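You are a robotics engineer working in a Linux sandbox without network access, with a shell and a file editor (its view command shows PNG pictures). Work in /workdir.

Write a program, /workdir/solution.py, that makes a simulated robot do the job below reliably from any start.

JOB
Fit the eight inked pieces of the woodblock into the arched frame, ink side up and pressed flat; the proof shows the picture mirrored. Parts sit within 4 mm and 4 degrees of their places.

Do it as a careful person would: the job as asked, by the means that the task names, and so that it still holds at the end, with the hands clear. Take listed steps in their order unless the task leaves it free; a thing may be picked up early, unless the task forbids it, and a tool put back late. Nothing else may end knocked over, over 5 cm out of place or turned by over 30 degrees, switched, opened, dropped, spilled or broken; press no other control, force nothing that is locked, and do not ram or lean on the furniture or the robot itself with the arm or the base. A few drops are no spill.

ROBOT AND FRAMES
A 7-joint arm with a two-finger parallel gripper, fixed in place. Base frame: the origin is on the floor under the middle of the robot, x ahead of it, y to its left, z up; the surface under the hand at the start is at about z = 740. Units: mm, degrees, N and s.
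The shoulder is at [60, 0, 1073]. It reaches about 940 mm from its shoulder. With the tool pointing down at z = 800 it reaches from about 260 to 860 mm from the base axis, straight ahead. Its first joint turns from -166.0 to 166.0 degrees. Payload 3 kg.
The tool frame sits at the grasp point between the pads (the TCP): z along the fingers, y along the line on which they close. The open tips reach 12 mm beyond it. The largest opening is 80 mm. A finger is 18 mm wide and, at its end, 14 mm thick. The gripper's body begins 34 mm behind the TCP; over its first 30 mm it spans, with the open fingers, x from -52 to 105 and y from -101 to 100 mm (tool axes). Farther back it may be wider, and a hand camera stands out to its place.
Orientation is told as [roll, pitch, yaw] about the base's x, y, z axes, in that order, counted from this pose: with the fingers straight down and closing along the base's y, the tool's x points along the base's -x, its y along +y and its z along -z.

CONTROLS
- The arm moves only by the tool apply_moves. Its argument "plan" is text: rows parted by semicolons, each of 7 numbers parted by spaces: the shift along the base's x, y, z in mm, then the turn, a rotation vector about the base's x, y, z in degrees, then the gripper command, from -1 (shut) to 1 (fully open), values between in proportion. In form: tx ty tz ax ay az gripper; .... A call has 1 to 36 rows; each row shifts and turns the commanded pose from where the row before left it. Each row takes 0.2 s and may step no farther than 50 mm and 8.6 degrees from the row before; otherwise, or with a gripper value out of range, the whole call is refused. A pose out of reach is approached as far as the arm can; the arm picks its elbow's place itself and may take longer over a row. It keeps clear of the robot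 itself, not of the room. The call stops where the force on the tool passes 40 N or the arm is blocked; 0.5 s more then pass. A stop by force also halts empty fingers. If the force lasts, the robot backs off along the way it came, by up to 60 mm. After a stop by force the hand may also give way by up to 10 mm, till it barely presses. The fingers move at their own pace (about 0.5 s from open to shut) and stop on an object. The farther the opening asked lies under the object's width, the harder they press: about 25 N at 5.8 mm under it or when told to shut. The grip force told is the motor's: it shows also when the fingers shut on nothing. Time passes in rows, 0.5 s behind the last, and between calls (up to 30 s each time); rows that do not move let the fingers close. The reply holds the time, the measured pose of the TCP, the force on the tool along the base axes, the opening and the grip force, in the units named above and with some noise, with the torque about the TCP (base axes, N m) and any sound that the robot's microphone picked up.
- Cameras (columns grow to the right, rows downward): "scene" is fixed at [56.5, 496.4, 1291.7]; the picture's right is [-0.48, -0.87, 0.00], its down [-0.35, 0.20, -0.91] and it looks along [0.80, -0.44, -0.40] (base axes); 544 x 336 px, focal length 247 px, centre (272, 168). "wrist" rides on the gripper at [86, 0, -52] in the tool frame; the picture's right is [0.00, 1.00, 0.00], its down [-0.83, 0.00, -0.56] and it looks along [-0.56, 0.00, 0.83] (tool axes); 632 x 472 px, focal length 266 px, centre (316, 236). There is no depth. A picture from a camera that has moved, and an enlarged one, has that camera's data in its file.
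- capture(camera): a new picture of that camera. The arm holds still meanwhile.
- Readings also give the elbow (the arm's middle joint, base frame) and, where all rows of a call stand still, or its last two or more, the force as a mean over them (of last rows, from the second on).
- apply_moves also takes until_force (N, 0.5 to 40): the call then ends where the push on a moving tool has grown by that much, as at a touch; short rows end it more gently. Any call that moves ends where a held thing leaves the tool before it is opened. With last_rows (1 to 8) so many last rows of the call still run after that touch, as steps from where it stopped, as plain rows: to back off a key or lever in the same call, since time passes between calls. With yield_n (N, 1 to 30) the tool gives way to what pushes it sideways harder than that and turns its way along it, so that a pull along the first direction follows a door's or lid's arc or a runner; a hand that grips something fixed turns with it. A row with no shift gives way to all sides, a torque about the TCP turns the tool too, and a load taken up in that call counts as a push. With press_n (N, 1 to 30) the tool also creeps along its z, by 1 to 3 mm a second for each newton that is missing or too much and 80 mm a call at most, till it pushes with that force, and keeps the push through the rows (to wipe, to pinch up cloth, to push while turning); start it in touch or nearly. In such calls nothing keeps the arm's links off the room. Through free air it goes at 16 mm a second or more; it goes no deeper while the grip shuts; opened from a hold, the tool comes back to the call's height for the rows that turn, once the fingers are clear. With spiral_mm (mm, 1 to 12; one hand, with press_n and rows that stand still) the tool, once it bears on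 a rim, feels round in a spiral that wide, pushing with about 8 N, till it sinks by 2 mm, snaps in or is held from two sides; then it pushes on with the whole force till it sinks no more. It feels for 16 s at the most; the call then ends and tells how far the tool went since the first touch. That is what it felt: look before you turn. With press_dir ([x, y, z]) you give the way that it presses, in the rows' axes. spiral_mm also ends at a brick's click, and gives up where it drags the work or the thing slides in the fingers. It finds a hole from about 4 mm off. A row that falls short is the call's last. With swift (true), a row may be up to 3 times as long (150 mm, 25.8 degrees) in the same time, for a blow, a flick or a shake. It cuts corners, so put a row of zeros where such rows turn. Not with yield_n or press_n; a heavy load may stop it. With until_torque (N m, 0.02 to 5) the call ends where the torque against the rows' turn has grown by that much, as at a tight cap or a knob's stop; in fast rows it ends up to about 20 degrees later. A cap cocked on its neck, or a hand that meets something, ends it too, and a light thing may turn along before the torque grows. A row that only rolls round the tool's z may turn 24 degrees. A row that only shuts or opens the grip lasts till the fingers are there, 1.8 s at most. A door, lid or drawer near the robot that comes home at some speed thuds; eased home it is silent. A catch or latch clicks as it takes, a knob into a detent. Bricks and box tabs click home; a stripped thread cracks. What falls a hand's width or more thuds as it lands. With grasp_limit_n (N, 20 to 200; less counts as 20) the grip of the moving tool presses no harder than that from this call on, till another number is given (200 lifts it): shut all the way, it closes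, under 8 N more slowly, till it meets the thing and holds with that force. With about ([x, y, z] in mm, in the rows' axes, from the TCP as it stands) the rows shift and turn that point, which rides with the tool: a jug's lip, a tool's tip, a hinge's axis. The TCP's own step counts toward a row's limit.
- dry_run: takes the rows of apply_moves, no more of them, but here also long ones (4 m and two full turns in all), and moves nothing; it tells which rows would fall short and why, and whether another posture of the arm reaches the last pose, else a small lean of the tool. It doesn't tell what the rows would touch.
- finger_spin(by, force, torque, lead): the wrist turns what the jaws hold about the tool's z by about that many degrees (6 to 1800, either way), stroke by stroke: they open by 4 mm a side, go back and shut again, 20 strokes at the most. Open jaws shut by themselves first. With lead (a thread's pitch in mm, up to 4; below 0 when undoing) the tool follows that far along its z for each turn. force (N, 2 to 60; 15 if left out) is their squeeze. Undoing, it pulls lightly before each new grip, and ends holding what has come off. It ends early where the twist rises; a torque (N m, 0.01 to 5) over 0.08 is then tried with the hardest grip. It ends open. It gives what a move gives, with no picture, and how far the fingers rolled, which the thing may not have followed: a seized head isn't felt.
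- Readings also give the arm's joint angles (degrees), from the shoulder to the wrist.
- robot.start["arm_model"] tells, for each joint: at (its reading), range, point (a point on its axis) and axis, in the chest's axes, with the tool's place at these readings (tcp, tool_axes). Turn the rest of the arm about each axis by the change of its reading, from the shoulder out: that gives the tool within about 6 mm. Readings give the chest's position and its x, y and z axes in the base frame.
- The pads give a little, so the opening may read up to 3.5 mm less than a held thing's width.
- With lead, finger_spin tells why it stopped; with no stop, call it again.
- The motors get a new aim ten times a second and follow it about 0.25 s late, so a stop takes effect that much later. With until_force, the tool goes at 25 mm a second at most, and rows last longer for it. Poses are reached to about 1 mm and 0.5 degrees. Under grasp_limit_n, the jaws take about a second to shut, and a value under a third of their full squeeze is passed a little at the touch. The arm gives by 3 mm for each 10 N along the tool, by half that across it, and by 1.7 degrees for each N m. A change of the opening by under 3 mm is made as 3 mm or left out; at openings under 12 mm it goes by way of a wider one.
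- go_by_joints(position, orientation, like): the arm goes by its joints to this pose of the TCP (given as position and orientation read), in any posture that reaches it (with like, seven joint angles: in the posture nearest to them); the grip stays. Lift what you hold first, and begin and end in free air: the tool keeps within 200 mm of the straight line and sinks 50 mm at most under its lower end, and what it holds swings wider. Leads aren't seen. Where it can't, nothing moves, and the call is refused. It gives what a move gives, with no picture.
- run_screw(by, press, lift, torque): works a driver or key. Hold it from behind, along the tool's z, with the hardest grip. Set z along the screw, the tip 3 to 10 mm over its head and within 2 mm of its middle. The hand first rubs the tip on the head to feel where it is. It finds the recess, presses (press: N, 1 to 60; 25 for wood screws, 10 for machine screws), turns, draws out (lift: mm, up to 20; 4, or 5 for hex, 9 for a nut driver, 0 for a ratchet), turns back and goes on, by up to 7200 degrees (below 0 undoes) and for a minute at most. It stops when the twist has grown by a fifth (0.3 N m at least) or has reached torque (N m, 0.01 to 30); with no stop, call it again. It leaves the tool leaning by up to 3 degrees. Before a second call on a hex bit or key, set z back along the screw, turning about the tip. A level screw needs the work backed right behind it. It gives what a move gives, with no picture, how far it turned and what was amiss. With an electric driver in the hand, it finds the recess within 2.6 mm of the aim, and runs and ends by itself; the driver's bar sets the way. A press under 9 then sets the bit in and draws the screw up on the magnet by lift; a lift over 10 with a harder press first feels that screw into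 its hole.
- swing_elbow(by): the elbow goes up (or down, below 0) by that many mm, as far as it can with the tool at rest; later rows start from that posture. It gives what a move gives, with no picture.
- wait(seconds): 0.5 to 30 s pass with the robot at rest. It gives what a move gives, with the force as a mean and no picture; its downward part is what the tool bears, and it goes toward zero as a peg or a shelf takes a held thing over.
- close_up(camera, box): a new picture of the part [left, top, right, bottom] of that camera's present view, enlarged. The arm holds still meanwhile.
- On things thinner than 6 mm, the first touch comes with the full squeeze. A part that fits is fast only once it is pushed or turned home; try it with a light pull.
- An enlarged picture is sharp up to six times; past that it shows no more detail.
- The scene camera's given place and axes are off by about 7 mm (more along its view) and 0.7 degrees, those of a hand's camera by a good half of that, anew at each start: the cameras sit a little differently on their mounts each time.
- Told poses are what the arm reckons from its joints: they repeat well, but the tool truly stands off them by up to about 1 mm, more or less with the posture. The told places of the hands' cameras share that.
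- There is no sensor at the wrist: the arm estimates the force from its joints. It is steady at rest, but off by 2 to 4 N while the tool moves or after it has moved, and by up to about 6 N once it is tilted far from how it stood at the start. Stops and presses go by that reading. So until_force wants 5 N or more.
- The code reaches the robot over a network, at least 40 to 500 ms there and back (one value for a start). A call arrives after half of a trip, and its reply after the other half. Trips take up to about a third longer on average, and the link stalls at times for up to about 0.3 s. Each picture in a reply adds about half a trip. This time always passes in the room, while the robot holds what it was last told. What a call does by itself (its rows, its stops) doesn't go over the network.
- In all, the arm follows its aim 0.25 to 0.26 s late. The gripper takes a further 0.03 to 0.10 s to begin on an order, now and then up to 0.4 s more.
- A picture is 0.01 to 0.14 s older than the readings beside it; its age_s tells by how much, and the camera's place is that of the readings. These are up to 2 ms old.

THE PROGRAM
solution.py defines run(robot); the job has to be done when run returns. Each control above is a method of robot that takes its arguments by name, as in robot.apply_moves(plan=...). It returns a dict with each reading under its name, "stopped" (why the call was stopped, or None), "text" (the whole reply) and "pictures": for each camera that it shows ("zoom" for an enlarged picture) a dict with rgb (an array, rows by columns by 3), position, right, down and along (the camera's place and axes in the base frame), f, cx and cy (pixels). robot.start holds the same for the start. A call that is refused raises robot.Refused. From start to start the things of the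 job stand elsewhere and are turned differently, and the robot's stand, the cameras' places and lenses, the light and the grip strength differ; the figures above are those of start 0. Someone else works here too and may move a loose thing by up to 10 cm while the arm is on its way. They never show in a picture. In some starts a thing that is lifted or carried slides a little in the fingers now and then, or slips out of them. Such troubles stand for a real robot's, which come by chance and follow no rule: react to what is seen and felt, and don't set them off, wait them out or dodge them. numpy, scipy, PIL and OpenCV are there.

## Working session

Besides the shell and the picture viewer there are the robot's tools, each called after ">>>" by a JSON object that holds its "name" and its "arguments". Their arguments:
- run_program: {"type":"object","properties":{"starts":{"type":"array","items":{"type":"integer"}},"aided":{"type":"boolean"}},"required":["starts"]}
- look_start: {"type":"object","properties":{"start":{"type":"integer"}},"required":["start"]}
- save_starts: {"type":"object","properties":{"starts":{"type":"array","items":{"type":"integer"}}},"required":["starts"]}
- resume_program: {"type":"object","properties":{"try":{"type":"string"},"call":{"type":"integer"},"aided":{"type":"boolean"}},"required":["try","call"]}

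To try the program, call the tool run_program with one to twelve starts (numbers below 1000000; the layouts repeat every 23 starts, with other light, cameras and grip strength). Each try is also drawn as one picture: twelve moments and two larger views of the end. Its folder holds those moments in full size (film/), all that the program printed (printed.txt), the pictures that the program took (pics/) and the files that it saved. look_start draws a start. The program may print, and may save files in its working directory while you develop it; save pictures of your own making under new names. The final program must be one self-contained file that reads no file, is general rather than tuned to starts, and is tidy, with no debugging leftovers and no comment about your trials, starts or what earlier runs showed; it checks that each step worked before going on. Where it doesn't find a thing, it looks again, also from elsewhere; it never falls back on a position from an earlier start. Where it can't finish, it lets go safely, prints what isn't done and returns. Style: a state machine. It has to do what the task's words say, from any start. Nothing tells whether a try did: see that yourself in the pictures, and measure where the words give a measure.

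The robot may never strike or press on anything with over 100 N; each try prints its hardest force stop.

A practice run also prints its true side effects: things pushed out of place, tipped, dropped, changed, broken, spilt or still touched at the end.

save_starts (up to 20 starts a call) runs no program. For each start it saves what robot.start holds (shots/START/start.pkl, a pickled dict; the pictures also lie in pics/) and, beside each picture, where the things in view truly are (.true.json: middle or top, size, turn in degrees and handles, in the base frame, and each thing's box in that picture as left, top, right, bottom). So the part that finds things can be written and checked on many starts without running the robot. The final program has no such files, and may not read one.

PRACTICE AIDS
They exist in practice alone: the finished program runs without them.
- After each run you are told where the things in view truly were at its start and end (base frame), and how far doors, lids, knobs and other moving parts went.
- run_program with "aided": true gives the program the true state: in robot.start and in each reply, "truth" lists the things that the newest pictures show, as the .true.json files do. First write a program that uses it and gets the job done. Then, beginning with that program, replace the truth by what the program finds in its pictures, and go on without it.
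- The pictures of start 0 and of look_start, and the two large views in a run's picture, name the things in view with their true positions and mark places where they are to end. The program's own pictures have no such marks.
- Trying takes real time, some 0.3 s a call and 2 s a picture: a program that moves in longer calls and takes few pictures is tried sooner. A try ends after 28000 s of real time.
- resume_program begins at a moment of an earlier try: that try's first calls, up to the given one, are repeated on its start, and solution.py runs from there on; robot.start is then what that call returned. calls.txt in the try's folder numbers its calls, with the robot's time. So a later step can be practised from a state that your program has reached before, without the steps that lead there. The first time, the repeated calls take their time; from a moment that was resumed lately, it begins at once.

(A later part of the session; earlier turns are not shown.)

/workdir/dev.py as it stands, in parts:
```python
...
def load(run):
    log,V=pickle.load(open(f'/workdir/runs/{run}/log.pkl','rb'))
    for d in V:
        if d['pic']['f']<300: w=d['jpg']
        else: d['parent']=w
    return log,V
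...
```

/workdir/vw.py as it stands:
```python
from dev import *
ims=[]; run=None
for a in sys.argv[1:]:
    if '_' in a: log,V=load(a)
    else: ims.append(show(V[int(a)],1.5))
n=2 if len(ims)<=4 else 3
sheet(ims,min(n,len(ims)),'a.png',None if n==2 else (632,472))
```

```bash
cd /workdir && cat > t71.py <<'E'
from dev import *
for run,idx in (('028_start324',None),('028_start323',None)):
    log,V=load(run)
    for i,l in enumerate(log):
        if l[3]['stopped'] and 'limit' in l[3]['stopped']:
            for k in (i-1,i):
                m=log[k]; print(run,k,len(m[1]),m[1][-1],m[2],m[3]['time_s'],m[3]['position'],m[3]['contact_force'],m[3]['gripper_width'],m[3]['grasp_force'])
            print(l[3]['text'][:900])
E
python t71.py; echo; for f in runs/02[5-8]*/trace.txt; do sed -n '1,/feel_floor None/p' $f | grep "mv " | sed -E 's/^ +mv ([0-9]+).*-> \[[^,]*, [^,]*, ([0-9.]+)\] F \[[^,]*, [^,]*, ([-0-9.]+)\].*/\1 \2 \3 &/' | awk '{r="-"; for(i=1;i<=NF;i++) if($i=="row") r=$(i+1); printf "%s|%s|%s|%s  ", $1,$2,$3,r}'; echo -n "; "; done
```

```text
028_start324 1 10 [ 0.  0.  0.  0.  0.  0. -1.] {} 9.6 [566.2, 52.5, 806.7] [-0.9, 0.0, 0.9] 0.0 24.8
028_start324 2 36 [-0. -0. -1.  0.  0.  0. -1.] {'until_force': 7.0} 17.4 [566.2, 51.9, 773.4] [-0.2, -1.2, 2.9] 0.3 0.5
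time_s: 17.4
position: [566.2, 51.9, 773.4]
orientation: [0.0, -0.1, 5.7]
contact_force: [-0.2, -1.2, 2.9]
ft_torque: [0.07, 0.09, -0.06]
gripper_width: 0.3
grasp_force: 0.5
joint angles: [10.6, 27.3, -4.0, 133.8, 5.6, 19.0, -3.9]
elbow: [275.1, 35.2, 1316.1]
joints allow a turn about the tool's z of: [160.0, -250.0]
chest position: [-0.1, 0.2, 1073.0]
chest axes: [[1.0, 0.0, 0.0001], [0.0, 1.0, 0.0], [-0.0001, 0.0, 1.0]]
stops so far: 1, the hardest at 73 N
stopped in row 36: the force on the tool passed its limit at 73 N (the readings are from after the stop); the commanded pose is now the measured one
028_start323 1 11 [ 0.  0.  0.  0.  0.  0. -1.] {} 11.7 [622.8, -104.0, 796.2] [-2.8, 1.4, 1.1] 0.0 25.1
028_start323 2 36 [-0. -0. -1.  0.  0.  0. -1.] {'until_force': 7.0} 17.2 [622.9, -103.5, 773.5] [-2.4, 0.4, 1.4] 0.0 0.1
time_s: 17.2
position: [622.9, -103.5, 773.5]
orientation: [0.1, -0.1, -10.4]
contact_force: [-2.4, 0.4, 1.4]
ft_torque: [-0.06, -0.17, 0.1]
gripper_width: 0.0
grasp_force: 0.1
joint angles: [-25.7, 34.7, 14.0, 120.3, -17.5, 26.9, 12.0]
elbow: [289.9, -87.9, 1287.0]
joints allow a turn about the tool's z of: [160.0, -250.0]
chest position: [0.0, -0.0, 1073.2]
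chest axes: [[1.0, 0.0, 0.0], [0.0, 1.0, 0.0], [0.0, 0.0, 1.0]]
stops so far: 1, the hardest at 40 N
stopped in row 25: the force on the tool passed its limit at 40 N (the readings are from after the stop); the commanded pose is now the measured one

36|773.6|3.3|34:  ; 36|773.6|2.8|-  24|773.6|-1.4|3:  ; 36|773.6|2.1|-  24|773.4|1.5|5:  ; 36|773.4|0.0|28:  ; 36|773.4|-0.5|36:  ; 36|773.6|0.3|31:  ; 36|773.3|0.4|33:  ; 36|773.3|1.0|32:  ; 36|774.0|0.6|32:  ; 36|773.3|0.1|29:  ; 36|773.2|0.6|23:  ; 36|773.7|1.1|36:  ; 36|773.6|2.1|36:  ; 36|773.3|-0.5|28:  ; 36|773.6|-1.0|25:  ; 36|773.2|0.5|34:  ; 36|773.1|3.6|28:  ; 36|773.2|0.5|29:  ; 36|773.0|1.8|33:  ; 36|773.4|-0.1|27:  ; 36|772.6|2.7|36:  ; 36|772.2|2.9|-  24|772.2|0.6|5:  ; 36|772.6|1.9|36:  ; 36|773.6|2.1|34:  ; 36|773.4|-0.5|35:  ; 36|773.2|2.3|36:  ; 36|773.7|1.6|33:  ; 36|772.5|2.0|33:  ; 36|773.7|3.0|-  24|773.7|0.4|4:  ; 36|773.0|1.2|19:  ; 36|772.8|2.8|32:  ; 36|773.6|1.8|23:  ; 36|773.1|1.1|30:  ; 36|773.5|2.2|30:  ; 36|773.4|1.4|27:  ; 36|773.5|1.4|25:  ; 36|773.4|2.9|36:  ; 36|773.3|2.4|33:  ; 36|773.2|2.1|29:  ; 36|773.6|2.2|36:  ; 36|773.2|0.5|33:  ; 36|773.3|-0.4|34:  ; 36|773.9|2.2|36:  ; 36|776.4|-0.3|-  24|773.4|1.1|7:  ; 36|773.7|1.1|35:  ; 36|773.7|3.2|32:  ; 
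```

```bash
cd /workdir && cat > t72.py <<'E'
from dev import *
log,V=load('028_start328')
for i in (119,121,125,126,130,132,136,138,150,152,160,162,167,175,179,181,185):
    t=V[i]['truth']['street piece']; print(i,V[i]['state'],t['centre'],'yaw',t['yaw'],'tilt',t['tilt'])
E
python t72.py; python vw.py 028_start328 125 136 150 160 168 184
```

```text
119 ('approach', 'street') [434.0, 103.0, 751.0] yaw -83.0 tilt 180
121 ('find_pieces', 'street') [670.0, 145.0, 763.0] yaw -85.0 tilt 180
125 ('approach', 'street') [670.0, 145.0, 763.0] yaw -85.0 tilt 180
126 ('find_pieces', 'street') [696.0, 154.0, 763.0] yaw -85.0 tilt 180
130 ('approach', 'street') [696.0, 154.0, 763.0] yaw -85.0 tilt 180
132 ('find_pieces', 'street') [713.0, 99.0, 766.0] yaw -125.0 tilt 90
136 ('approach', 'street') [713.0, 99.0, 766.0] yaw -125.0 tilt 90
138 ('find_pieces', 'street') [694.0, -9.0, 766.0] yaw -122.0 tilt 90
150 ('approach', 'street') [694.0, -9.0, 766.0] yaw -122.0 tilt 90
152 ('find_pieces', 'street') [666.0, 215.0, 766.0] yaw -75.0 tilt 90
160 ('approach', 'street') [666.0, 215.0, 766.0] yaw -75.0 tilt 90
162 ('find_pieces', 'street') [714.0, 299.0, 766.0] yaw -115.0 tilt 90
167 ('approach', 'street') [714.0, 299.0, 766.0] yaw -115.0 tilt 90
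175 ('find_pieces', 'street') [725.0, 293.0, 766.0] yaw -115.0 tilt 90
179 ('approach', 'street') [725.0, 293.0, 766.0] yaw -115.0 tilt 90
181 ('find_pieces', 'street') [588.0, 300.0, 766.0] yaw -24.0 tilt 90
185 ('find_pieces', 'street') [588.0, 300.0, 766.0] yaw -24.0 tilt 90
```

View /workdir/v/a.png

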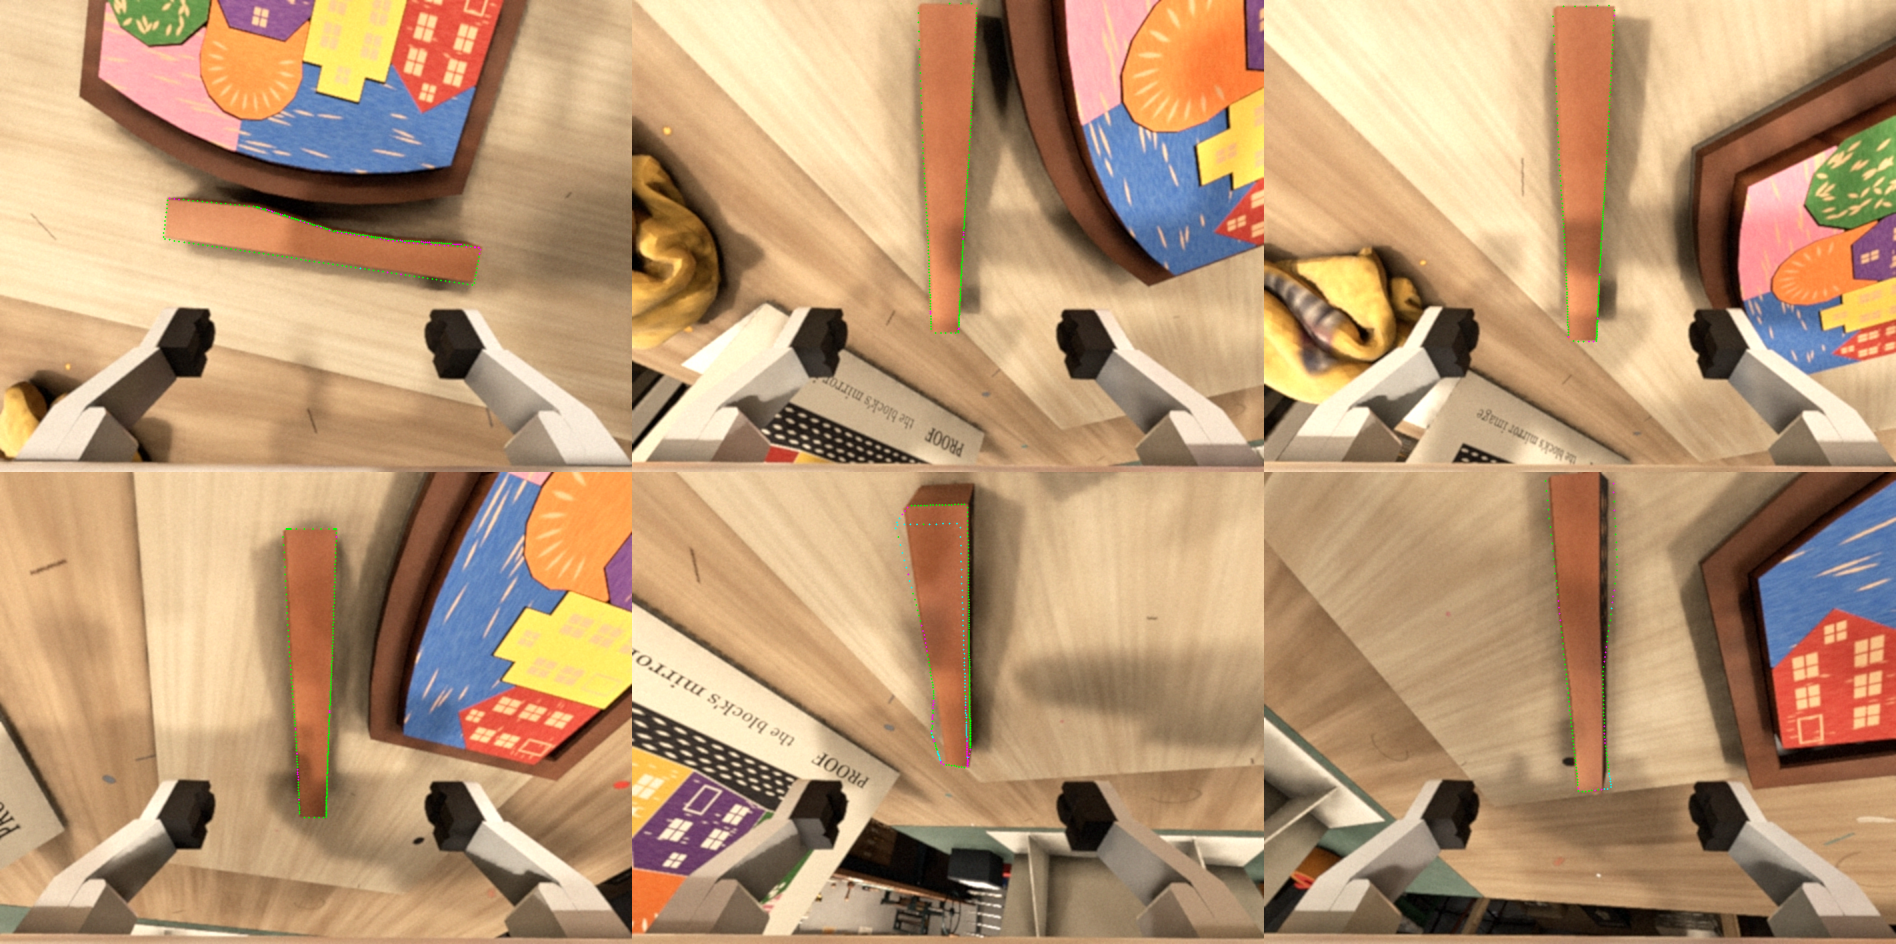

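```bash
cd /workdir && wc -l src/*.py && cat src/p4_arm.py
```

```text
  277 src/p1_model.py
  288 src/p2_fit.py
  219 src/p3_find.py
  162 src/p4_arm.py
  152 src/p5_grasp.py
  773 src/p6_job.py
   84 src/z_debug.py
 1955 total
# --------------------------------------------------------------------- the arm

DOWN = np.diag([-1.0, 1.0, -1.0])       # the tool's axes at orientation 0, 0, 0
FULL_OPENING = 80.0
SMALLEST_STEP = np.array([1, 1, 1, 0.5, 0.5, 0.5])
WRIST_RANGE = (-104.0, 192.0)           # of the hand's heading, counted from straight outward
WRIST_BACK, WRIST_OFFSET, WRIST_REACH = 207.0, 88.0, 712.0


class Interrupted(Exception):
    """A move was refused or ended early: the hand met something, or lost what it held."""


def hand_rotation(heading, pitch=0.0):
    return turn(UP, heading) @ turn((0, 1, 0), pitch) @ DOWN


def backed_off(tool, by):
    return shifted(tool, -by * tool[:3, 2])


class Arm:
    """Moves the tool to poses, works the jaws and takes pictures."""

    def __init__(self, robot):
        start, camera = robot.start, robot.start["pictures"]["wrist"]
        self.robot, self.reading, self.jaws = robot, start, FULL_OPENING
        self.shoulder = np.add(start["chest position"], start["arm_model"]["point"][0])
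        axes = np.column_stack([camera[axis] for axis in ("right", "down", "along")])
        axes = Rotation.from_matrix(axes).as_matrix()
        self.mount = inverse(self.tool) @ pose_of(camera["position"], axes)

    @property
    def tool(self):
        spin = Rotation.from_euler("xyz", self.reading["orientation"], degrees=True)
        return pose_of(self.reading["position"], spin.as_matrix() @ DOWN)

    @property
    def opening(self):
        return self.reading["gripper_width"]

    def polar(self, place):
        """Distance and bearing of a place from the shoulder, in plan."""
        x, y = place[:2] - self.shoulder[:2]
        return np.hypot(x, y), np.degrees(np.arctan2(y, x))

    def place_at(self, radius, bearing, z):
        return np.r_[self.shoulder[:2] + turn(UP, bearing)[:2, 0] * radius, z]

    def reaches(self, tool):
        """Whether the wrist can be where this pose needs it, and can turn that far."""
        x, y, z = apply(inverse(tool), self.shoulder)
        stretch = np.hypot(np.hypot(x, y) - WRIST_OFFSET, z + WRIST_BACK)
        twist = wrapped(np.degrees(np.arctan2(y, x)), WRIST_RANGE[0])
        return stretch < WRIST_REACH and twist < WRIST_RANGE[1]

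    def send(self, steps, **options):
        """Runs rows of steps; tells why they were stopped, if they were."""
        jaws = 2 * self.jaws / FULL_OPENING - 1
        rows = [" ".join(f"{value:.3f}" for value in (*step, jaws)) for step in steps]
        for first in range(0, len(rows), 36):
            plan = "; ".join(rows[first:first + 36])
            try:
                self.reading = self.robot.apply_moves(plan=plan, **options)
            except self.robot.Refused as reason:
                raise Interrupted(reason) from reason
            if self.reading["stopped"]:
                break
        return self.reading["stopped"]

    def follow(self, *poses, pace=40.0, **options):
        """Goes straight from pose to pose, by pace mm a row at most, and comes to rest."""
        steps, path = [], [self.tool, *poses]
        for a, b in zip(path, path[1:]):
            mm, degrees = distance(a, b)
            count = int(max(mm / pace, degrees / min(pace, 8.4))) + 1
            steps += [step_between(a, b) / count] * count
        stopped = self.send([*steps, np.zeros(6)], **options)
        if stopped:
            raise Interrupted(stopped)

    def rise(self, by, pace=15.0):
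        self.follow(shifted(self.tool, by * UP), pace=pace)

    def travel(self, goal, height):
        """Goes round the base, not below a height, turning the hand the way its wrist can."""
        ends = []
        for pose in (self.tool, goal):
            radius, bearing = self.polar(pose[:3, 3])
            upright = pose[:3, :3] @ DOWN
            heading = bearing + wrapped(heading_of(upright) - bearing, np.mean(WRIST_RANGE) - 180)
            lean = Rotation.from_matrix(upright @ turn(UP, -heading)).as_rotvec(degrees=True)
            ends.append(np.r_[radius, bearing, max(pose[2, 3], height), heading, lean])
        change = ends[1] - ends[0]
        change[1] *= np.radians(max(ends[0][0], ends[1][0]))
        count = int(max(np.linalg.norm(change[:3]) / 38, np.linalg.norm(change[3:]) / 8))
        path = [stepped(pose_of(self.place_at(*way[:3]), hand_rotation(way[3])),
                        np.r_[0, 0, 0, way[4:]]) for way in np.linspace(*ends, count + 2)]
        self.follow(*path, goal)

    @property
    def wound_up(self):
        """Whether the upper arm has turned far about itself, as it may near the base."""
        return abs(self.reading["joint angles"][2]) > 70

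    def unwind(self):
        """Takes up the posture with the upper arm straight; the tool stays where it is."""
        like = list(self.reading["joint angles"])
        like[:3], like[4] = (self.polar(self.tool[:3, 3])[1], 10, 0), 0
        try:
            self.reading = self.robot.go_by_joints(position=self.reading["position"], like=like,
                                                   orientation=self.reading["orientation"])
        except self.robot.Refused as reason:
            print(f"The arm keeps its posture: {reason}")

    def settle(self, goal):
        """Gets as near to a pose as the arm's smallest steps allow."""
        self.follow(goal, pace=15)
        for _ in range(3):
            step = np.round(step_between(self.tool, goal) / SMALLEST_STEP * 0.9) * SMALLEST_STEP
            if not step.any():
                break
            self.follow(stepped(self.tool, step))

    def feel(self, shift, force, pace=1.0):
        """Shifts the tool slowly till it meets a force; gives the length that is left."""
        goal = self.tool[:3, 3] + shift
        count = max(1, round(np.linalg.norm(shift) / pace))
        self.send([np.r_[shift, 0, 0, 0] / count] * count, until_force=force)
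        return (goal - self.tool[:3, 3]) @ unit(shift)

    def bear_down(self, force):
        """Presses along the tool, which is in touch, with a force."""
        self.send([np.zeros(6)] * 4, press_n=force)

    def set_jaws(self, opening):
        self.jaws = float(np.clip(opening, 0, FULL_OPENING))
        self.send([np.zeros(6)] * 3)

    def viewpoint(self, target, away, twist=0.0, pitch=25.0):
        """The tool's pose that aims the camera at a target; it leans outward if it must."""
        for lean in np.arange(pitch, -40, -10):
            rotation = hand_rotation(self.polar(target)[1] + twist, lean)
            tool = pose_of(target - rotation @ apply(self.mount, away * UP), rotation)
            if twist or self.reaches(tool):
                break
        return tool

    def look(self):
        picture = self.robot.capture(camera="wrist")["pictures"]["wrist"]
        return View(picture, self.tool, self.mount, self.opening)

    def look_closer(self, view, target, radius):
        """Enlarges the part of the present view that lies round a target."""
        height = 2 * radius * view.f / apply(inverse(view.pose), target)[2]
        size = view.size * np.clip(height / view.size[1], 1 / 6, 1)
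        corner = np.clip(view.project(target) - size / 2, 0, view.size - size)
        box = [int(edge) for edge in (*corner, *(corner + size))]
        picture = self.robot.close_up(camera="wrist", box=box)["pictures"]["zoom"]
        closer = View(picture, self.tool, self.mount, self.opening)
        closer.table = view.table       # it may show too little of the table itself
        return closer
```

```bash
cd /workdir && cat src/p6_job.py
```

```text
# --------------------------------------------------------------------- the job

WORK_LEVEL = 770.0      # about where things are first looked for
APPROACH = 70.0         # the first look before a grasp is taken from this far back,
LAST_LOOK = 18.0        # and the last from this far
HOVER = THICKNESS + 5   # a piece is lined up this far over its place
ENTERED = THICKNESS - 6     # from here down, its neighbours' walls guide it
RELEASE = 9.0           # the jaws open by this much to let it go
LIGHT, FIRM = 7.0, 18.0     # the forces of a touch and of a press
MOST_OFF, MOST_TURNED = 3.3, 3.3    # of a seated piece: the job's limits, less a margin
NUDGES = 3              # how often a piece is nudged to make room for others
TRIES = 20              # how many steps may be begun for one piece
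SEARCHES = 10           # how often the frame may be looked for while no piece goes in

# Lookouts as (radius, bearing from the frame's, twist of the hand).
LOOKOUTS = [*((600, bearing, 0) for bearing in (-30, 30, 0, -60, 60)),
            *((620, bearing, 150) for bearing in (40, 0, -40)),
            *((500, bearing, 70) for bearing in (-80, -40, 0, 40, 80))]


def miss_of(shape, pose, target):
    """How far a shape's outline lies beside that of a target pose, and how far above or below."""
    corners = at_height(shape.outline, 0)
    off = apply(pose, corners) - apply(target, corners)
    return np.linalg.norm(off[:, :2], axis=1).max(), abs(off[:, 2]).max()


def on_side(pose):
    return FALLEN <= tilt_of(pose) < 180 - FALLEN


def hand_eye(sightings, frame):
    """The camera's mount and the frame's level pose that make (view, pose) sightings agree.

    The frame keeps its height. Gives both, and the mean disagreement that is left.
    """
    corners, mount = at_height(FRAME.outline, 0), sightings[0][0].mount
    seen = [apply(inverse(view.pose) @ pose, corners) for view, pose in sightings]

    def poses(x):
        return mount @ stepped(np.eye(4), x[:6]), stepped(frame, np.r_[x[6:8], 0, 0, 0, x[8]])

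    def misses(x):
        camera, place = poses(x)
        return np.ravel([apply(view.tool @ camera, points) - apply(place, corners)
                         for (view, _), points in zip(sightings, seen)])

    solution = optimize.least_squares(misses, np.zeros(9), loss="soft_l1", f_scale=0.4)
    return *poses(solution.x), abs(solution.fun).mean()


def press_points(shape):
    """Where to press a piece: its middle and, if it is long, near both ends."""
    spread, axes = np.linalg.eigh(moments_of(shape.outline)[2])
    grid = np.mgrid[-100:100:2, -50:50:2].reshape(2, -1).T
    grid = grid[signed_distance(shape.outline, grid) < -8]
    aims = np.outer([0, -1.2, 1.2] if shape.radius > 55 else [0], np.sqrt(spread[1]) * axes[:, 1])
    return at_height([grid[np.linalg.norm(grid - aim, axis=1).argmin()] for aim in aims], 0)


class Scene:
    """What is known of the frame and the pieces."""

    def __init__(self, frame):
        self.frame = frame
        self.loose = {}         # the poses of the pieces that lie about
        self.placed = {}        # the poses of those at their places, in the frame's axes
        self.pressed = set()    # the placed ones that have been felt to lie flat
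        self.on_board = []      # places at which pieces were seen to lie on the board
        self.nudges = Counter()

    @property
    def rim(self):
        return self.frame[2, 3]

    @property
    def board(self):
        return self.rim - FRAME_HEIGHT

    def from_frame(self, place):
        return np.linalg.norm(place - self.frame[:3, 3])

    def home(self, name):
        return self.frame @ PIECES[name].home

    def pose(self, name):
        return self.frame @ self.placed[name] if name in self.placed else self.loose[name]

    def offset(self, name):
        return miss_of(PIECES[name], self.pose(name), self.home(name))[0]

    def missing(self):
        return [name for name in PIECES if name not in self.loose and name not in self.placed]

    def gap(self, name, pose, others):
        """How far a piece in a pose lies from other (name, pose) pieces, in plan; 1.5 at most."""
        outline = apply(pose, at_height(along_outline(PIECES[name].outline, 3)[0], 0))
        return min([1.5] + [PIECES[other].plan_distance(apply(inverse(at), outline)[:, :2]).min()
                            for other, at in others if other != name])

    def seated(self, name):
        """Whether a piece is in, and leaves room for those that are to come."""
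        if (name not in self.pressed or self.offset(name) > MOST_OFF
                or distance(self.pose(name), self.home(name))[1] > MOST_TURNED):
            return False
        to_come = [(other, self.home(other)) for other in PIECES if other not in self.placed]
        return self.nudges[name] >= NUDGES or self.gap(name, self.pose(name), to_come) > -0.6

    def entry(self, name):
        """The shift from a piece's place at which it best passes those that are in."""
        others = [(other, self.pose(other)) for other in self.placed]

        def merit(shift):
            pose = shifted(self.home(name), shift)
            return self.gap(name, pose, others) - 0.15 * np.linalg.norm(shift)

        return max(np.mgrid[-1.5:2:0.5, -1.5:2:0.5, :1].reshape(3, -1).T, key=merit)

    def urgency(self, name):
        """First come the placed pieces that nothing lies on, then any that may be in the way."""
        if name in self.placed:
            over = apply(self.pose(name), press_points(PIECES[name]) + 17 * UP)
            return 3 if room_for(over, self.solids(but=self.placed)) > 15 else 1
        if name in self.loose:
            corners = apply(inverse(self.frame) @ self.loose[name], PIECES[name].corners)
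            margin = np.where(corners[:, 2] > THICKNESS - POCKET_DEPTH + HEADROOM, 120, 5)
            return 2 * (signed_distance(FRAME.hole, corners[:, :2]) < margin).any()
        return 2

    def forget(self, name):
        self.loose.pop(name, None)
        self.placed.pop(name, None)
        self.pressed.discard(name)

    def loosen(self, name):
        """Counts a placed piece as a loose one, so that it is taken out and put in afresh."""
        pose = self.pose(name)
        self.forget(name)
        self.loose[name], self.nudges[name] = pose, 0

    def note(self, name, pose):
        """Takes a piece's pose as that of a placed or of a loose one."""
        self.forget(name)
        beside, above = miss_of(PIECES[name], pose, self.home(name))
        if beside < 4 and above < 14 or beside < 15 and above < 5:
            self.placed[name] = inverse(self.frame) @ pose
        else:
            self.loose[name] = pose
            if abs(heights_of(PIECES[name], pose).min() - self.board) < 4:
                self.on_board.append(pose[:3, 3])

    def surely_even(self, points):
        """Whether some points all lie between things that were seen on the board."""
        known = np.vstack([apply(self.frame, FRAME.corners), *self.on_board])[:, :2]
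        return signed_distance(known[spatial.ConvexHull(known).vertices], points[:, :2]).max() < 5

    def solids(self, but=()):
        return [(FRAME, self.frame)] + [(PIECES[name], self.pose(name))
                                        for name in (*self.placed, *self.loose) if name not in but]

    def refit_frame(self, view, along_with=(), held=()):
        """Brings the frame's pose up to date from a view; tells whether the view shows it.

        Some placed pieces may be fitted along with it, as one rigid group. Its close-set
        edges are easily taken for each other, so several fits compete.
        """
        parts = alone(FRAME) + [(PIECES[name], self.placed[name]) for name in along_with]
        others = [*self.solids(but=along_with)[1:], *held]
        starts = ((0, 0, 3), (-2.5, 0, 3), (2.5, 0, 3), (0, -2.5, 3), (0, 2.5, 3), (0, 0, 12))
        found = max((fit(parts, self.frame @ pose_of([x, y, 0]), view, LEVEL, slack, others,
                         anchor=self.frame) for x, y, slack in starts), key=lambda f: f.support)
        if found.good(0.55 if distance(found.pose, self.frame)[0] < 3 else 0.85, 0.1):
            self.frame = levelled(found.pose, self.rim)
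            return True
        return bool(along_with) and self.refit_frame(view, (), held)

    def refind(self, name, view):
        """A piece's pose in a view, where it was last seen or near there; None if it is gone."""
        shape, before, others = PIECES[name], self.pose(name), self.solids(but=[name])
        found = best_fit(alone(shape), before, view, others, NEAR)
        if found.good(0.8) and (tilt_of(before) < FALLEN
                                or Chart(view, before[:3, 3], 120).shows_face(name, found.pose)):
            return found.pose
        pose = recognise(name, view, before[:3, 3], 40, others)
        if pose is None:
            unmoved = max(miss_of(shape, found.pose, before)) < 4
            return found.pose if found.good(0.55 if unmoved else 0.7) else None
        return pose if abs(view.facing(pose)) > EDGE_ON else None

    def remeasure(self, name, view):
        """Brings a placed piece up to date; one that was felt to lie flat is hardly doubted."""
        shape, top, others = PIECES[name], self.home(name)[2, 3], self.solids(but=[name])
        before = levelled(self.pose(name), top)
        if judge(alone(shape), before, view, others).seen < 0.65:
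            return
        flat = best_fit(alone(shape), before, view, others, LEVEL)
        if not flat.good() and self.offset(name) > 3:
            flat = best_of([flat, best_fit(alone(shape), self.home(name), view, others, LEVEL)])
        inked = Chart(view, before[:3, 3], shape.radius + 40).face(name, flat.pose)[0] > 0.3
        if inked and flat.good(0.4 if name in self.pressed else 0.75):
            self.placed[name] = inverse(self.frame) @ levelled(flat.pose, top)
        elif not (inked and name in self.pressed):
            pose = self.refind(name, view)
            if pose is not None:
                self.note(name, pose)
            elif not inked:
                self.forget(name)


class Job:
    """The state machine. Each state is a method that returns the next one, or None to end."""

    def __init__(self, robot):
        self.arm = Arm(robot)
        self.scene = Scene(pose_of(self.arm.place_at(560, 0, WORK_LEVEL)))
        pinches = {name: pinches_of(shape) for name, shape in PIECES.items()}
        self.grasps = {name: grasps_of(pinches[name]) for name in PIECES}
        self.back_grasps = {name: back_grasps_of(PIECES[name], pinches[name]) for name in PIECES}
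        self.tries, self.presses = Counter(), Counter()
        self.unfound = []       # the pieces that the last search missed
        self.calibrated = self.checked = False
        self.searches = self.looks = self.jams = 0
        self.name = self.grasp = None
        self.held = None        # the pose of the piece in the fingers, in the tool's axes
        self.origin = None      # the pose in which that piece lay
        self.hint = None        # where to begin looking for missing pieces

    def run(self):
        state = self.find_frame
        for _ in range(1000):
            try:
                state = state()
            except Interrupted as reason:
                print(f"A move ended early: {reason}")
                state = self.recover
            if state is None:
                break
        self.finish()

    @property
    def shape(self):
        return PIECES[self.name]

    @property
    def home(self):
        return self.scene.home(self.name)

    def held_solids(self):
        return [] if self.held is None else [(self.shape, self.arm.tool @ self.held)]

    # ---- moves that several states use

    def travel(self, goal):
        """Takes the tool to a pose, over everything that is known and no higher than that."""
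        top = max(self.scene.rim + 15, *(heights_of(*solid).max() for solid in self.scene.solids()))
        points = np.vstack([PALM_POINTS, (0, 0, FINGER_TIP + 10)])
        if self.held is not None:
            points = np.vstack([points, apply(self.held, self.shape.corners)])
        hang = max(-(points @ tool[2, :3]).min() for tool in (self.arm.tool, goal))
        self.arm.travel(goal, top + 12 + hang)

    def touch(self, place, over=THICKNESS + 2, under=5.0):
        """Feels for a place with the shut fingers, from over it to under it; tells if they bear."""
        arm = self.arm
        arm.jaws = 0.0
        self.travel(pose_of(place + (FINGER_TIP + over) * UP, hand_rotation(arm.polar(place)[1])))
        return arm.feel(-(over + under) * UP, LIGHT) > 1

    def lookouts(self, first):
        """A round of (place, distance, twist, pitch) lookouts that begins over a place."""
        arm, middle = self.arm, self.arm.polar(self.scene.frame[:3, 3])[1]
        radius, bearing = arm.polar(first)
        return [(arm.place_at(radius, np.clip(middle + offset, -120, 120), self.scene.rim - 4),
                 400 if self.held is None else 300, twist, 20)
                for radius, offset, twist in [(min(radius, 640), bearing - middle, 0), *LOOKOUTS]]

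    def side_lookouts(self, pose):
        """The lookouts that face a piece that stands on its side."""
        arm, place = self.arm, pose[:3, 3]
        twist = np.degrees(np.arctan2(pose[1, 2], pose[0, 2])) - arm.polar(place)[1]
        both = [(place, 300, twist + flip, 0) for flip in (180, 0)]
        return [lookout for lookout in both if arm.reaches(arm.viewpoint(*lookout))]

    def chart_from(self, lookout):
        self.travel(self.arm.viewpoint(*lookout))
        return Chart(self.arm.look(), lookout[0], 520)

    # ---- states: finding the frame and the pieces

    def find_frame(self):
        scene = self.scene
        self.searches += 1
        for lookout in self.lookouts(scene.frame[:3, 3]) if self.searches <= SEARCHES else ():
            chart = self.chart_from(lookout)
            for _, guess in chart.guesses("frame", [np.eye(4)])[:1]:
                inside = [(PIECES[name], levelled(guess, scene.rim) @ pose)
                          for name, pose in scene.placed.items()]
                pose = recognise("frame", chart.view, guess[:3, 3], 20, inside + self.held_solids())
                if pose is None or tilt_of(pose) > 6:
                    continue
                scene.frame = levelled(pose, scene.rim if self.calibrated else pose[2, 3])
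                if not self.calibrated:
                    return self.feel_floor
                return self.check if self.held is None else self.carry
        print("The frame was not found.")
        return None

    def feel_floor(self):
        """Learns the frame's height by touch."""
        frame = self.scene.frame
        touched = self.touch(frame[:3, 3] - POCKET_DEPTH * UP, over=30, under=30)
        floor = self.arm.tool[2, 3] - FINGER_TIP
        self.arm.rise(40)
        self.arm.jaws = FULL_OPENING
        if not touched:
            return self.find_frame
< truncated lines 317-455 >
...least:
                best, least = grasp, cost
        return best

    # ---- states: picking up

    def approach(self):
        """Goes over the piece and looks how it lies."""
        arm, before = self.arm, self.scene.loose[self.name]
        grasp = self.grasp = self.plan_grasp(before, keep=self.grasp)
        arm.jaws = FULL_OPENING
        self.travel(arm.viewpoint(before[:3, 3], 190) if grasp is None
                    else backed_off(before @ grasp.hold, APPROACH))
        pose = self.scene.refind(self.name, arm.look())
        if pose is None:
            return self.lose_sight(before[:3, 3])
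        self.scene.loose[self.name] = pose
        self.looks += 1
        if distance(before, pose)[1] > FALLEN:
            return self.choose
        if self.looks > 5:
            return self.drag
        moved = max(miss_of(self.shape, pose, before))
        if moved > 20 or moved > 1.5 and self.plan_grasp(pose, keep=grasp) is not grasp:
            return self.approach
        return self.drag if grasp is None else self.close_in

    def close_in(self):
        """Brings the open fingers just over the piece, and looks whether it is still there."""
        arm, before = self.arm, self.scene.loose[self.name]
        goal = backed_off(before @ self.grasp.hold, LAST_LOOK)
        others = self.scene.solids(but=[self.name])
        arm.jaws = self.grasp.opening
        arm.settle(goal)
        found = best_fit(alone(self.shape), before, arm.look(), others, NEAR)
        if max(distance(arm.tool, goal)) > 2.5:
            self.grasp.cost += 5
        elif found.good(0.6, 0.15) and miss_of(self.shape, found.pose, before)[0] < 3:
            return self.take
        arm.follow(backed_off(arm.tool, APPROACH - LAST_LOOK))
        return self.approach

    def take(self):
        arm, grasp = self.arm, self.grasp
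        self.origin = self.scene.loose.pop(self.name)
        if arm.feel(LAST_LOOK * arm.tool[:3, 2], force=8, pace=2) < 3.5:
            arm.set_jaws(0)
            if abs(arm.opening + 1 - grasp.width) < 4:
                self.held = inverse(grasp.hold)
                self.presses[self.name] = self.scene.nudges[self.name] = 0
                arm.rise(30)
                return self.carry if tilt_of(self.origin) < FALLEN else self.set_aside
            arm.set_jaws(grasp.opening)
        grasp.cost += 2
        arm.follow(backed_off(arm.tool, APPROACH))
        return self.lose_sight(self.origin[:3, 3])

    # ---- states: putting in

    def refit_held(self, view, match):
        """Measures how the piece lies in the fingers; tells whether it can be put in like that."""
        found = best_fit(alone(self.shape), view.tool @ self.held, view, give=NEAR)
        if found.good(match):
            self.held = inverse(view.tool) @ found.pose
            return self.placing_cost(inverse(self.held), self.arm.opening) < np.inf
        return False

    def tool_for(self, shift):
        """The tool's pose that holds the piece this far from its place."""
        return shifted(self.home, shift) @ inverse(self.held)

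    def carry(self):
        if not self.refit_held(self.arm.look(), 0.6):
            return self.put_back
        self.travel(self.tool_for((HOVER + 10) * UP))
        self.looks = 0
        return self.align

    def align(self):
        """Measures piece and block in one picture, and brings the piece over its gap."""
        view = self.arm.look()
        self.looks += 1
        # In poor light a piece may never show well; it is asked less of with each try.
        match = max(0.6, 0.82 - 0.04 * self.tries[self.name])
        if not self.refit_held(view, match) or self.looks > 8:
            return self.put_back
        if not self.scene.refit_frame(view, sorted(self.scene.pressed), self.held_solids()):
            self.jams += 1
            return self.find_frame if self.jams < 3 else self.put_back
        shift = self.scene.entry(self.name) + HOVER * UP
        beside, above = miss_of(self.shape, view.tool @ self.held, shifted(self.home, shift))
        if above < 2 and beside < 0.4 + 0.2 * self.looks:
            return self.lower
        self.arm.settle(self.tool_for(shift))
        return self.align

    def lower(self):
        """Lets the piece in among the others, then toward its place while the fingers have room."""
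        arm, start = self.arm, self.arm.tool
        drop = self.drop_of(self.tool_for(0), arm.opening + RELEASE)
        for goal in (shifted(start, (ENTERED - HOVER) * UP), self.tool_for(drop * UP)):
            if all(arm.feel((goal - arm.tool)[:3, 3], force) > 2.5 for force in (LIGHT, 2 * LIGHT)):
                self.jams += 1
                self.looks = 0
                self.scene.nudges.clear()
                arm.rise(start[2, 3] - arm.tool[2, 3], pace=8)
                return self.align if self.jams < 3 else self.put_back
        return self.let_go

    def let_go(self):
        arm = self.arm
        arm.set_jaws(arm.opening + RELEASE)
        self.held = None
        self.scene.note(self.name, self.home)
        arm.rise(25, pace=10)
        return self.check

    def check(self):
        """Looks at the whole block and measures the pieces that have been put in."""
        arm, scene = self.arm, self.scene
        arm.jaws = FULL_OPENING
        self.travel(arm.viewpoint(scene.frame[:3, 3], 190))
        view = arm.look()
        if not scene.refit_frame(view):
            return self.find_frame
        for name in reversed(list(scene.placed)):
            scene.remeasure(name, view)
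        self.checked = True
        return self.choose

    def press(self):
        """Presses the piece down and feels whether it lies flat; if it won't, it is taken out."""
        scene, pose, top = self.scene, self.scene.pose(self.name), self.home[2, 3]
        self.presses[self.name] += 1
        flat = True
        for place in sorted(apply(pose, press_points(self.shape)), key=lambda place: -place[2]):
            if self.touch(place):
                self.arm.bear_down(FIRM)
            flat &= abs(self.arm.tool[2, 3] - FINGER_TIP - top) < 1.5
            self.arm.rise(12)
        if flat:
            scene.placed[self.name] = inverse(scene.frame) @ levelled(pose, top)
            scene.pressed.add(self.name)
            self.presses[self.name] = self.searches = 0
            return self.choose if scene.seated(self.name) else self.check
        if self.presses[self.name] < 3:
            return self.check
        scene.loosen(self.name)
        return self.choose

    # ---- states: pieces that lie badly

    def slide(self, place, move, beyond=0.0):
        """Bears on the top of a piece at a place, and draws it along by a level move."""
        arm = self.arm
        if self.touch(place, under=THICKNESS):
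            end = move @ arm.tool
            way = unit(end[:3, 3] - arm.tool[:3, 3])
            arm.follow(shifted(end, beyond * way), pace=3, press_n=LIGHT)
        arm.rise(20)

    def nudge(self):
        """Slides a piece that lies beside its place toward it; if it won't go, it is taken out."""
        if self.scene.nudges[self.name] > NUDGES + 1:
            self.scene.loosen(self.name)
            return self.choose
        pose, points = self.scene.pose(self.name), press_points(self.shape)
        worst = np.linalg.norm(apply(pose - self.home, points), axis=1).argmax()
        self.scene.nudges[self.name] += 1
        self.slide(apply(pose, points[worst]), self.home @ inverse(pose), beyond=1.0)
        return self.check

    def free_move(self, poses, way, lengths, toll=lambda move: 0.0):
        """A level move after which the piece is free in some poses, and can be taken in the last.

        It is as short and as nearly along a way as can be, but a move may bear a toll
        (in mm). Gives None if there is none.
        """
        others, moves, tries = self.scene.solids(but=[self.name]), [], self.tries[self.name]
        if tries > 6 or not way.any():
            way = turn(UP, 100 * tries)[:, 0]       # a new one each time
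        outline = along_outline(self.shape.outline, 8)[0]
        outline = np.vstack([at_height(outline, z) for z in (-2, 2 - THICKNESS)])
        for length, veer, spin in itertools.product(lengths, range(-135, 181, 45),
                                                    (0, -45, 45, -90, 90)):
            step = np.r_[length * turn(UP, veer) @ unit(way), spin * UP]
            move = stepped(poses[0], step) @ inverse(poses[0])
            room = room_for(np.vstack([apply(move @ pose, outline) for pose in poses]), others)
            place = (move @ poses[-1])[:3, 3]
            near = self.scene.from_frame(place) < 480
            if room > 4 and near and 400 < self.arm.polar(place)[0] < 780:
                cost = length + 0.2 * abs(veer) + 0.3 * abs(spin) - 3 * min(room, 20)
                moves.append((cost + toll(move), move))
        for cost, move in sorted(moves, key=lambda entry: entry[0])[:60]:
            grasp = self.plan_grasp(move @ poses[-1]) if cost < np.inf else None
            if grasp is not None and grasp.cost < LAST_RESORT:
                return move
        return None

    def grounded(self, piece):
        """The pose in which the piece would come to rest if it stood on the board."""
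        piece = resting(self.shape, piece)
        return shifted(piece, (self.scene.board - heights_of(self.shape, piece).min()) * UP)

    def drag(self):
        """Slides a piece that the fingers can't take to where they can."""
        piece, frame = self.scene.loose[self.name], self.scene.frame
        landing = self.grounded(piece)
        if signed_distance(FRAME.outline, apply(inverse(frame), piece[:3, 3])[None, :2]) < 0:
            landing = shifted(landing, (FRAME_HEIGHT - POCKET_DEPTH) * UP)
        slope = piece[:3, :3] @ landing[2, :3]
        way = slope if slope[2] < 0.985 else self.arm.shoulder - piece[:3, 3]
        move = self.free_move([landing], way * (1, 1, 0), (30, 60, 90))
        if move is None:
            self.tries[self.name] += 7
            return self.choose
        middle = apply(piece, press_points(self.shape)[0] - THICKNESS / 2 * UP)
        self.slide(np.r_[middle[:2], heights_of(self.shape, piece).max() - 5], move)
        return self.lose_sight((move @ piece)[:3, 3])

    def set_down(self, pose, opening=14.0):
        """Sets the held piece down about in a pose, by feel, and opens the fingers by so much."""
        arm, board = self.arm, self.scene.board
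        self.travel(shifted(pose, 18 * UP) @ inverse(self.held))
        foot = heights_of(self.shape, arm.tool @ self.held).min()
        palm = apply(arm.tool, PALM_POINTS)[:, 2].min()
        arm.feel(-min(foot - board + 18, palm - board - 3) * UP, force=6, pace=2)
        pose, self.held = arm.tool @ self.held, None
        arm.set_jaws(arm.opening + opening)
        return pose

    def put_back(self):
        """Returns the held piece to where it lay, to take it afresh."""
        self.grasp.cost += 2
        pose = self.set_down(self.origin)
        self.arm.rise(40)
        return self.lose_sight(pose[:3, 3])

    def landing_move(self, landing, fallen):
        """The move that takes the held piece's poses on landing and at rest to even ground.

        Where it lay askew, or would not go over before, the ground is uneven.
        """
        def toll(move):
            corners = np.vstack([apply(move @ at, self.shape.corners) for at in (landing, fallen)])
            doubt = 0 if self.scene.surely_even(corners) else 150
            return doubt + self.taking_cost(self.grasp, move @ landing)

        slope = self.origin[:3, :3] @ resting(self.shape, self.origin)[2, :3]
        askew = slope[2] < 0.999
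        least = self.shape.radius + 10 if askew or self.tries[self.name] > 4 else 0
        lengths = least + np.array([0, 50, 90, 140, 190])
        return self.free_move([landing, fallen], askew * slope * (1, 1, 0), lengths, toll)

    def set_aside(self):
        """Sets a fallen piece down, tipped toward its next side, to come to rest where it lay."""
        arm, grasp = self.arm, self.grasp
        way = resting(self.shape, self.origin)[:3, :3] @ grasp.way
        landing = shifted(landing_of(self.shape, self.origin, grasp), self.scene.board * UP)
        fallen = self.grounded(tipped(self.shape, landing, way, 90 - grasp.tip))
        back = apply(self.origin - fallen, -THICKNESS / 2 * UP) * (1, 1, 0)
        landing, fallen = shifted(landing, back), shifted(fallen, back)
        move = self.landing_move(landing, fallen)
        if move is None:
            return self.put_back
        self.origin = self.set_down(move @ landing, 5 if grasp.tip == PRE_TIP else 14)
        if grasp.tip == PRE_TIP:
            return self.push_over
        arm.follow(backed_off(arm.tool, 50), pace=10)
        return self.lose_sight(self.origin[:3, 3])

    def push_over(self):
        """Leads the top of the piece over its lower edge with one finger, till it falls."""
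        arm, piece, grasp = self.arm, self.origin, self.grasp
        forward = piece[:3, :3] @ grasp.way
        way, start = unit(forward * (1, 1, 0)), arm.tool
        edge = min(apply(piece, self.shape.corners), key=lambda corner: corner[2])
        fingertip = apply(start, FINGER_TIP * UP) - forward * arm.opening / 2
        contact = apply(inverse(piece), fingertip + forward * (arm.opening - grasp.width) / 2)
        path = []
        for angle in range(0, 60, 6):
            pose = tipped(self.shape, piece, way, angle)
            path.append(shifted(start, apply(pose, contact) - fingertip + way * angle / 12))
            if angle > 12 and (apply(pose, -THICKNESS / 2 * UP) - edge) @ way > 6:
                break
        arm.follow(*path, pace=3)
        arm.set_jaws(FULL_OPENING / 2)
        arm.rise(50, pace=10)
        return self.lose_sight(edge)

    # ---- states: trouble and the end

    def recover(self):
        """Goes on after a move that ended early."""
        arm = self.arm
        if self.held is not None and arm.opening > self.grasp.width - 8:
            self.jams += 1
            if self.jams < 4:
                return self.put_back
        self.held = None
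        arm.set_jaws(FULL_OPENING)
        arm.rise(50)
        return self.lose_sight(arm.tool[:3, 3]) if self.calibrated else self.find_frame

    def finish(self):
        """Lets go, takes the hand away and tells how the job stands."""
        try:
            if self.held is not None:
                self.set_down(self.origin)
            self.arm.set_jaws(FULL_OPENING)
            self.arm.rise(max(0.0, self.scene.rim + 180 - self.arm.tool[2, 3]), pace=30)
        except Interrupted as reason:
            print(f"The hand could not be taken away: {reason}")
        undone = [name for name in PIECES if not self.scene.seated(name)]
        print("Not seated: " + ", ".join(undone) if undone else "All eight pieces are seated.")


def run(robot):
    Job(robot).run()
```

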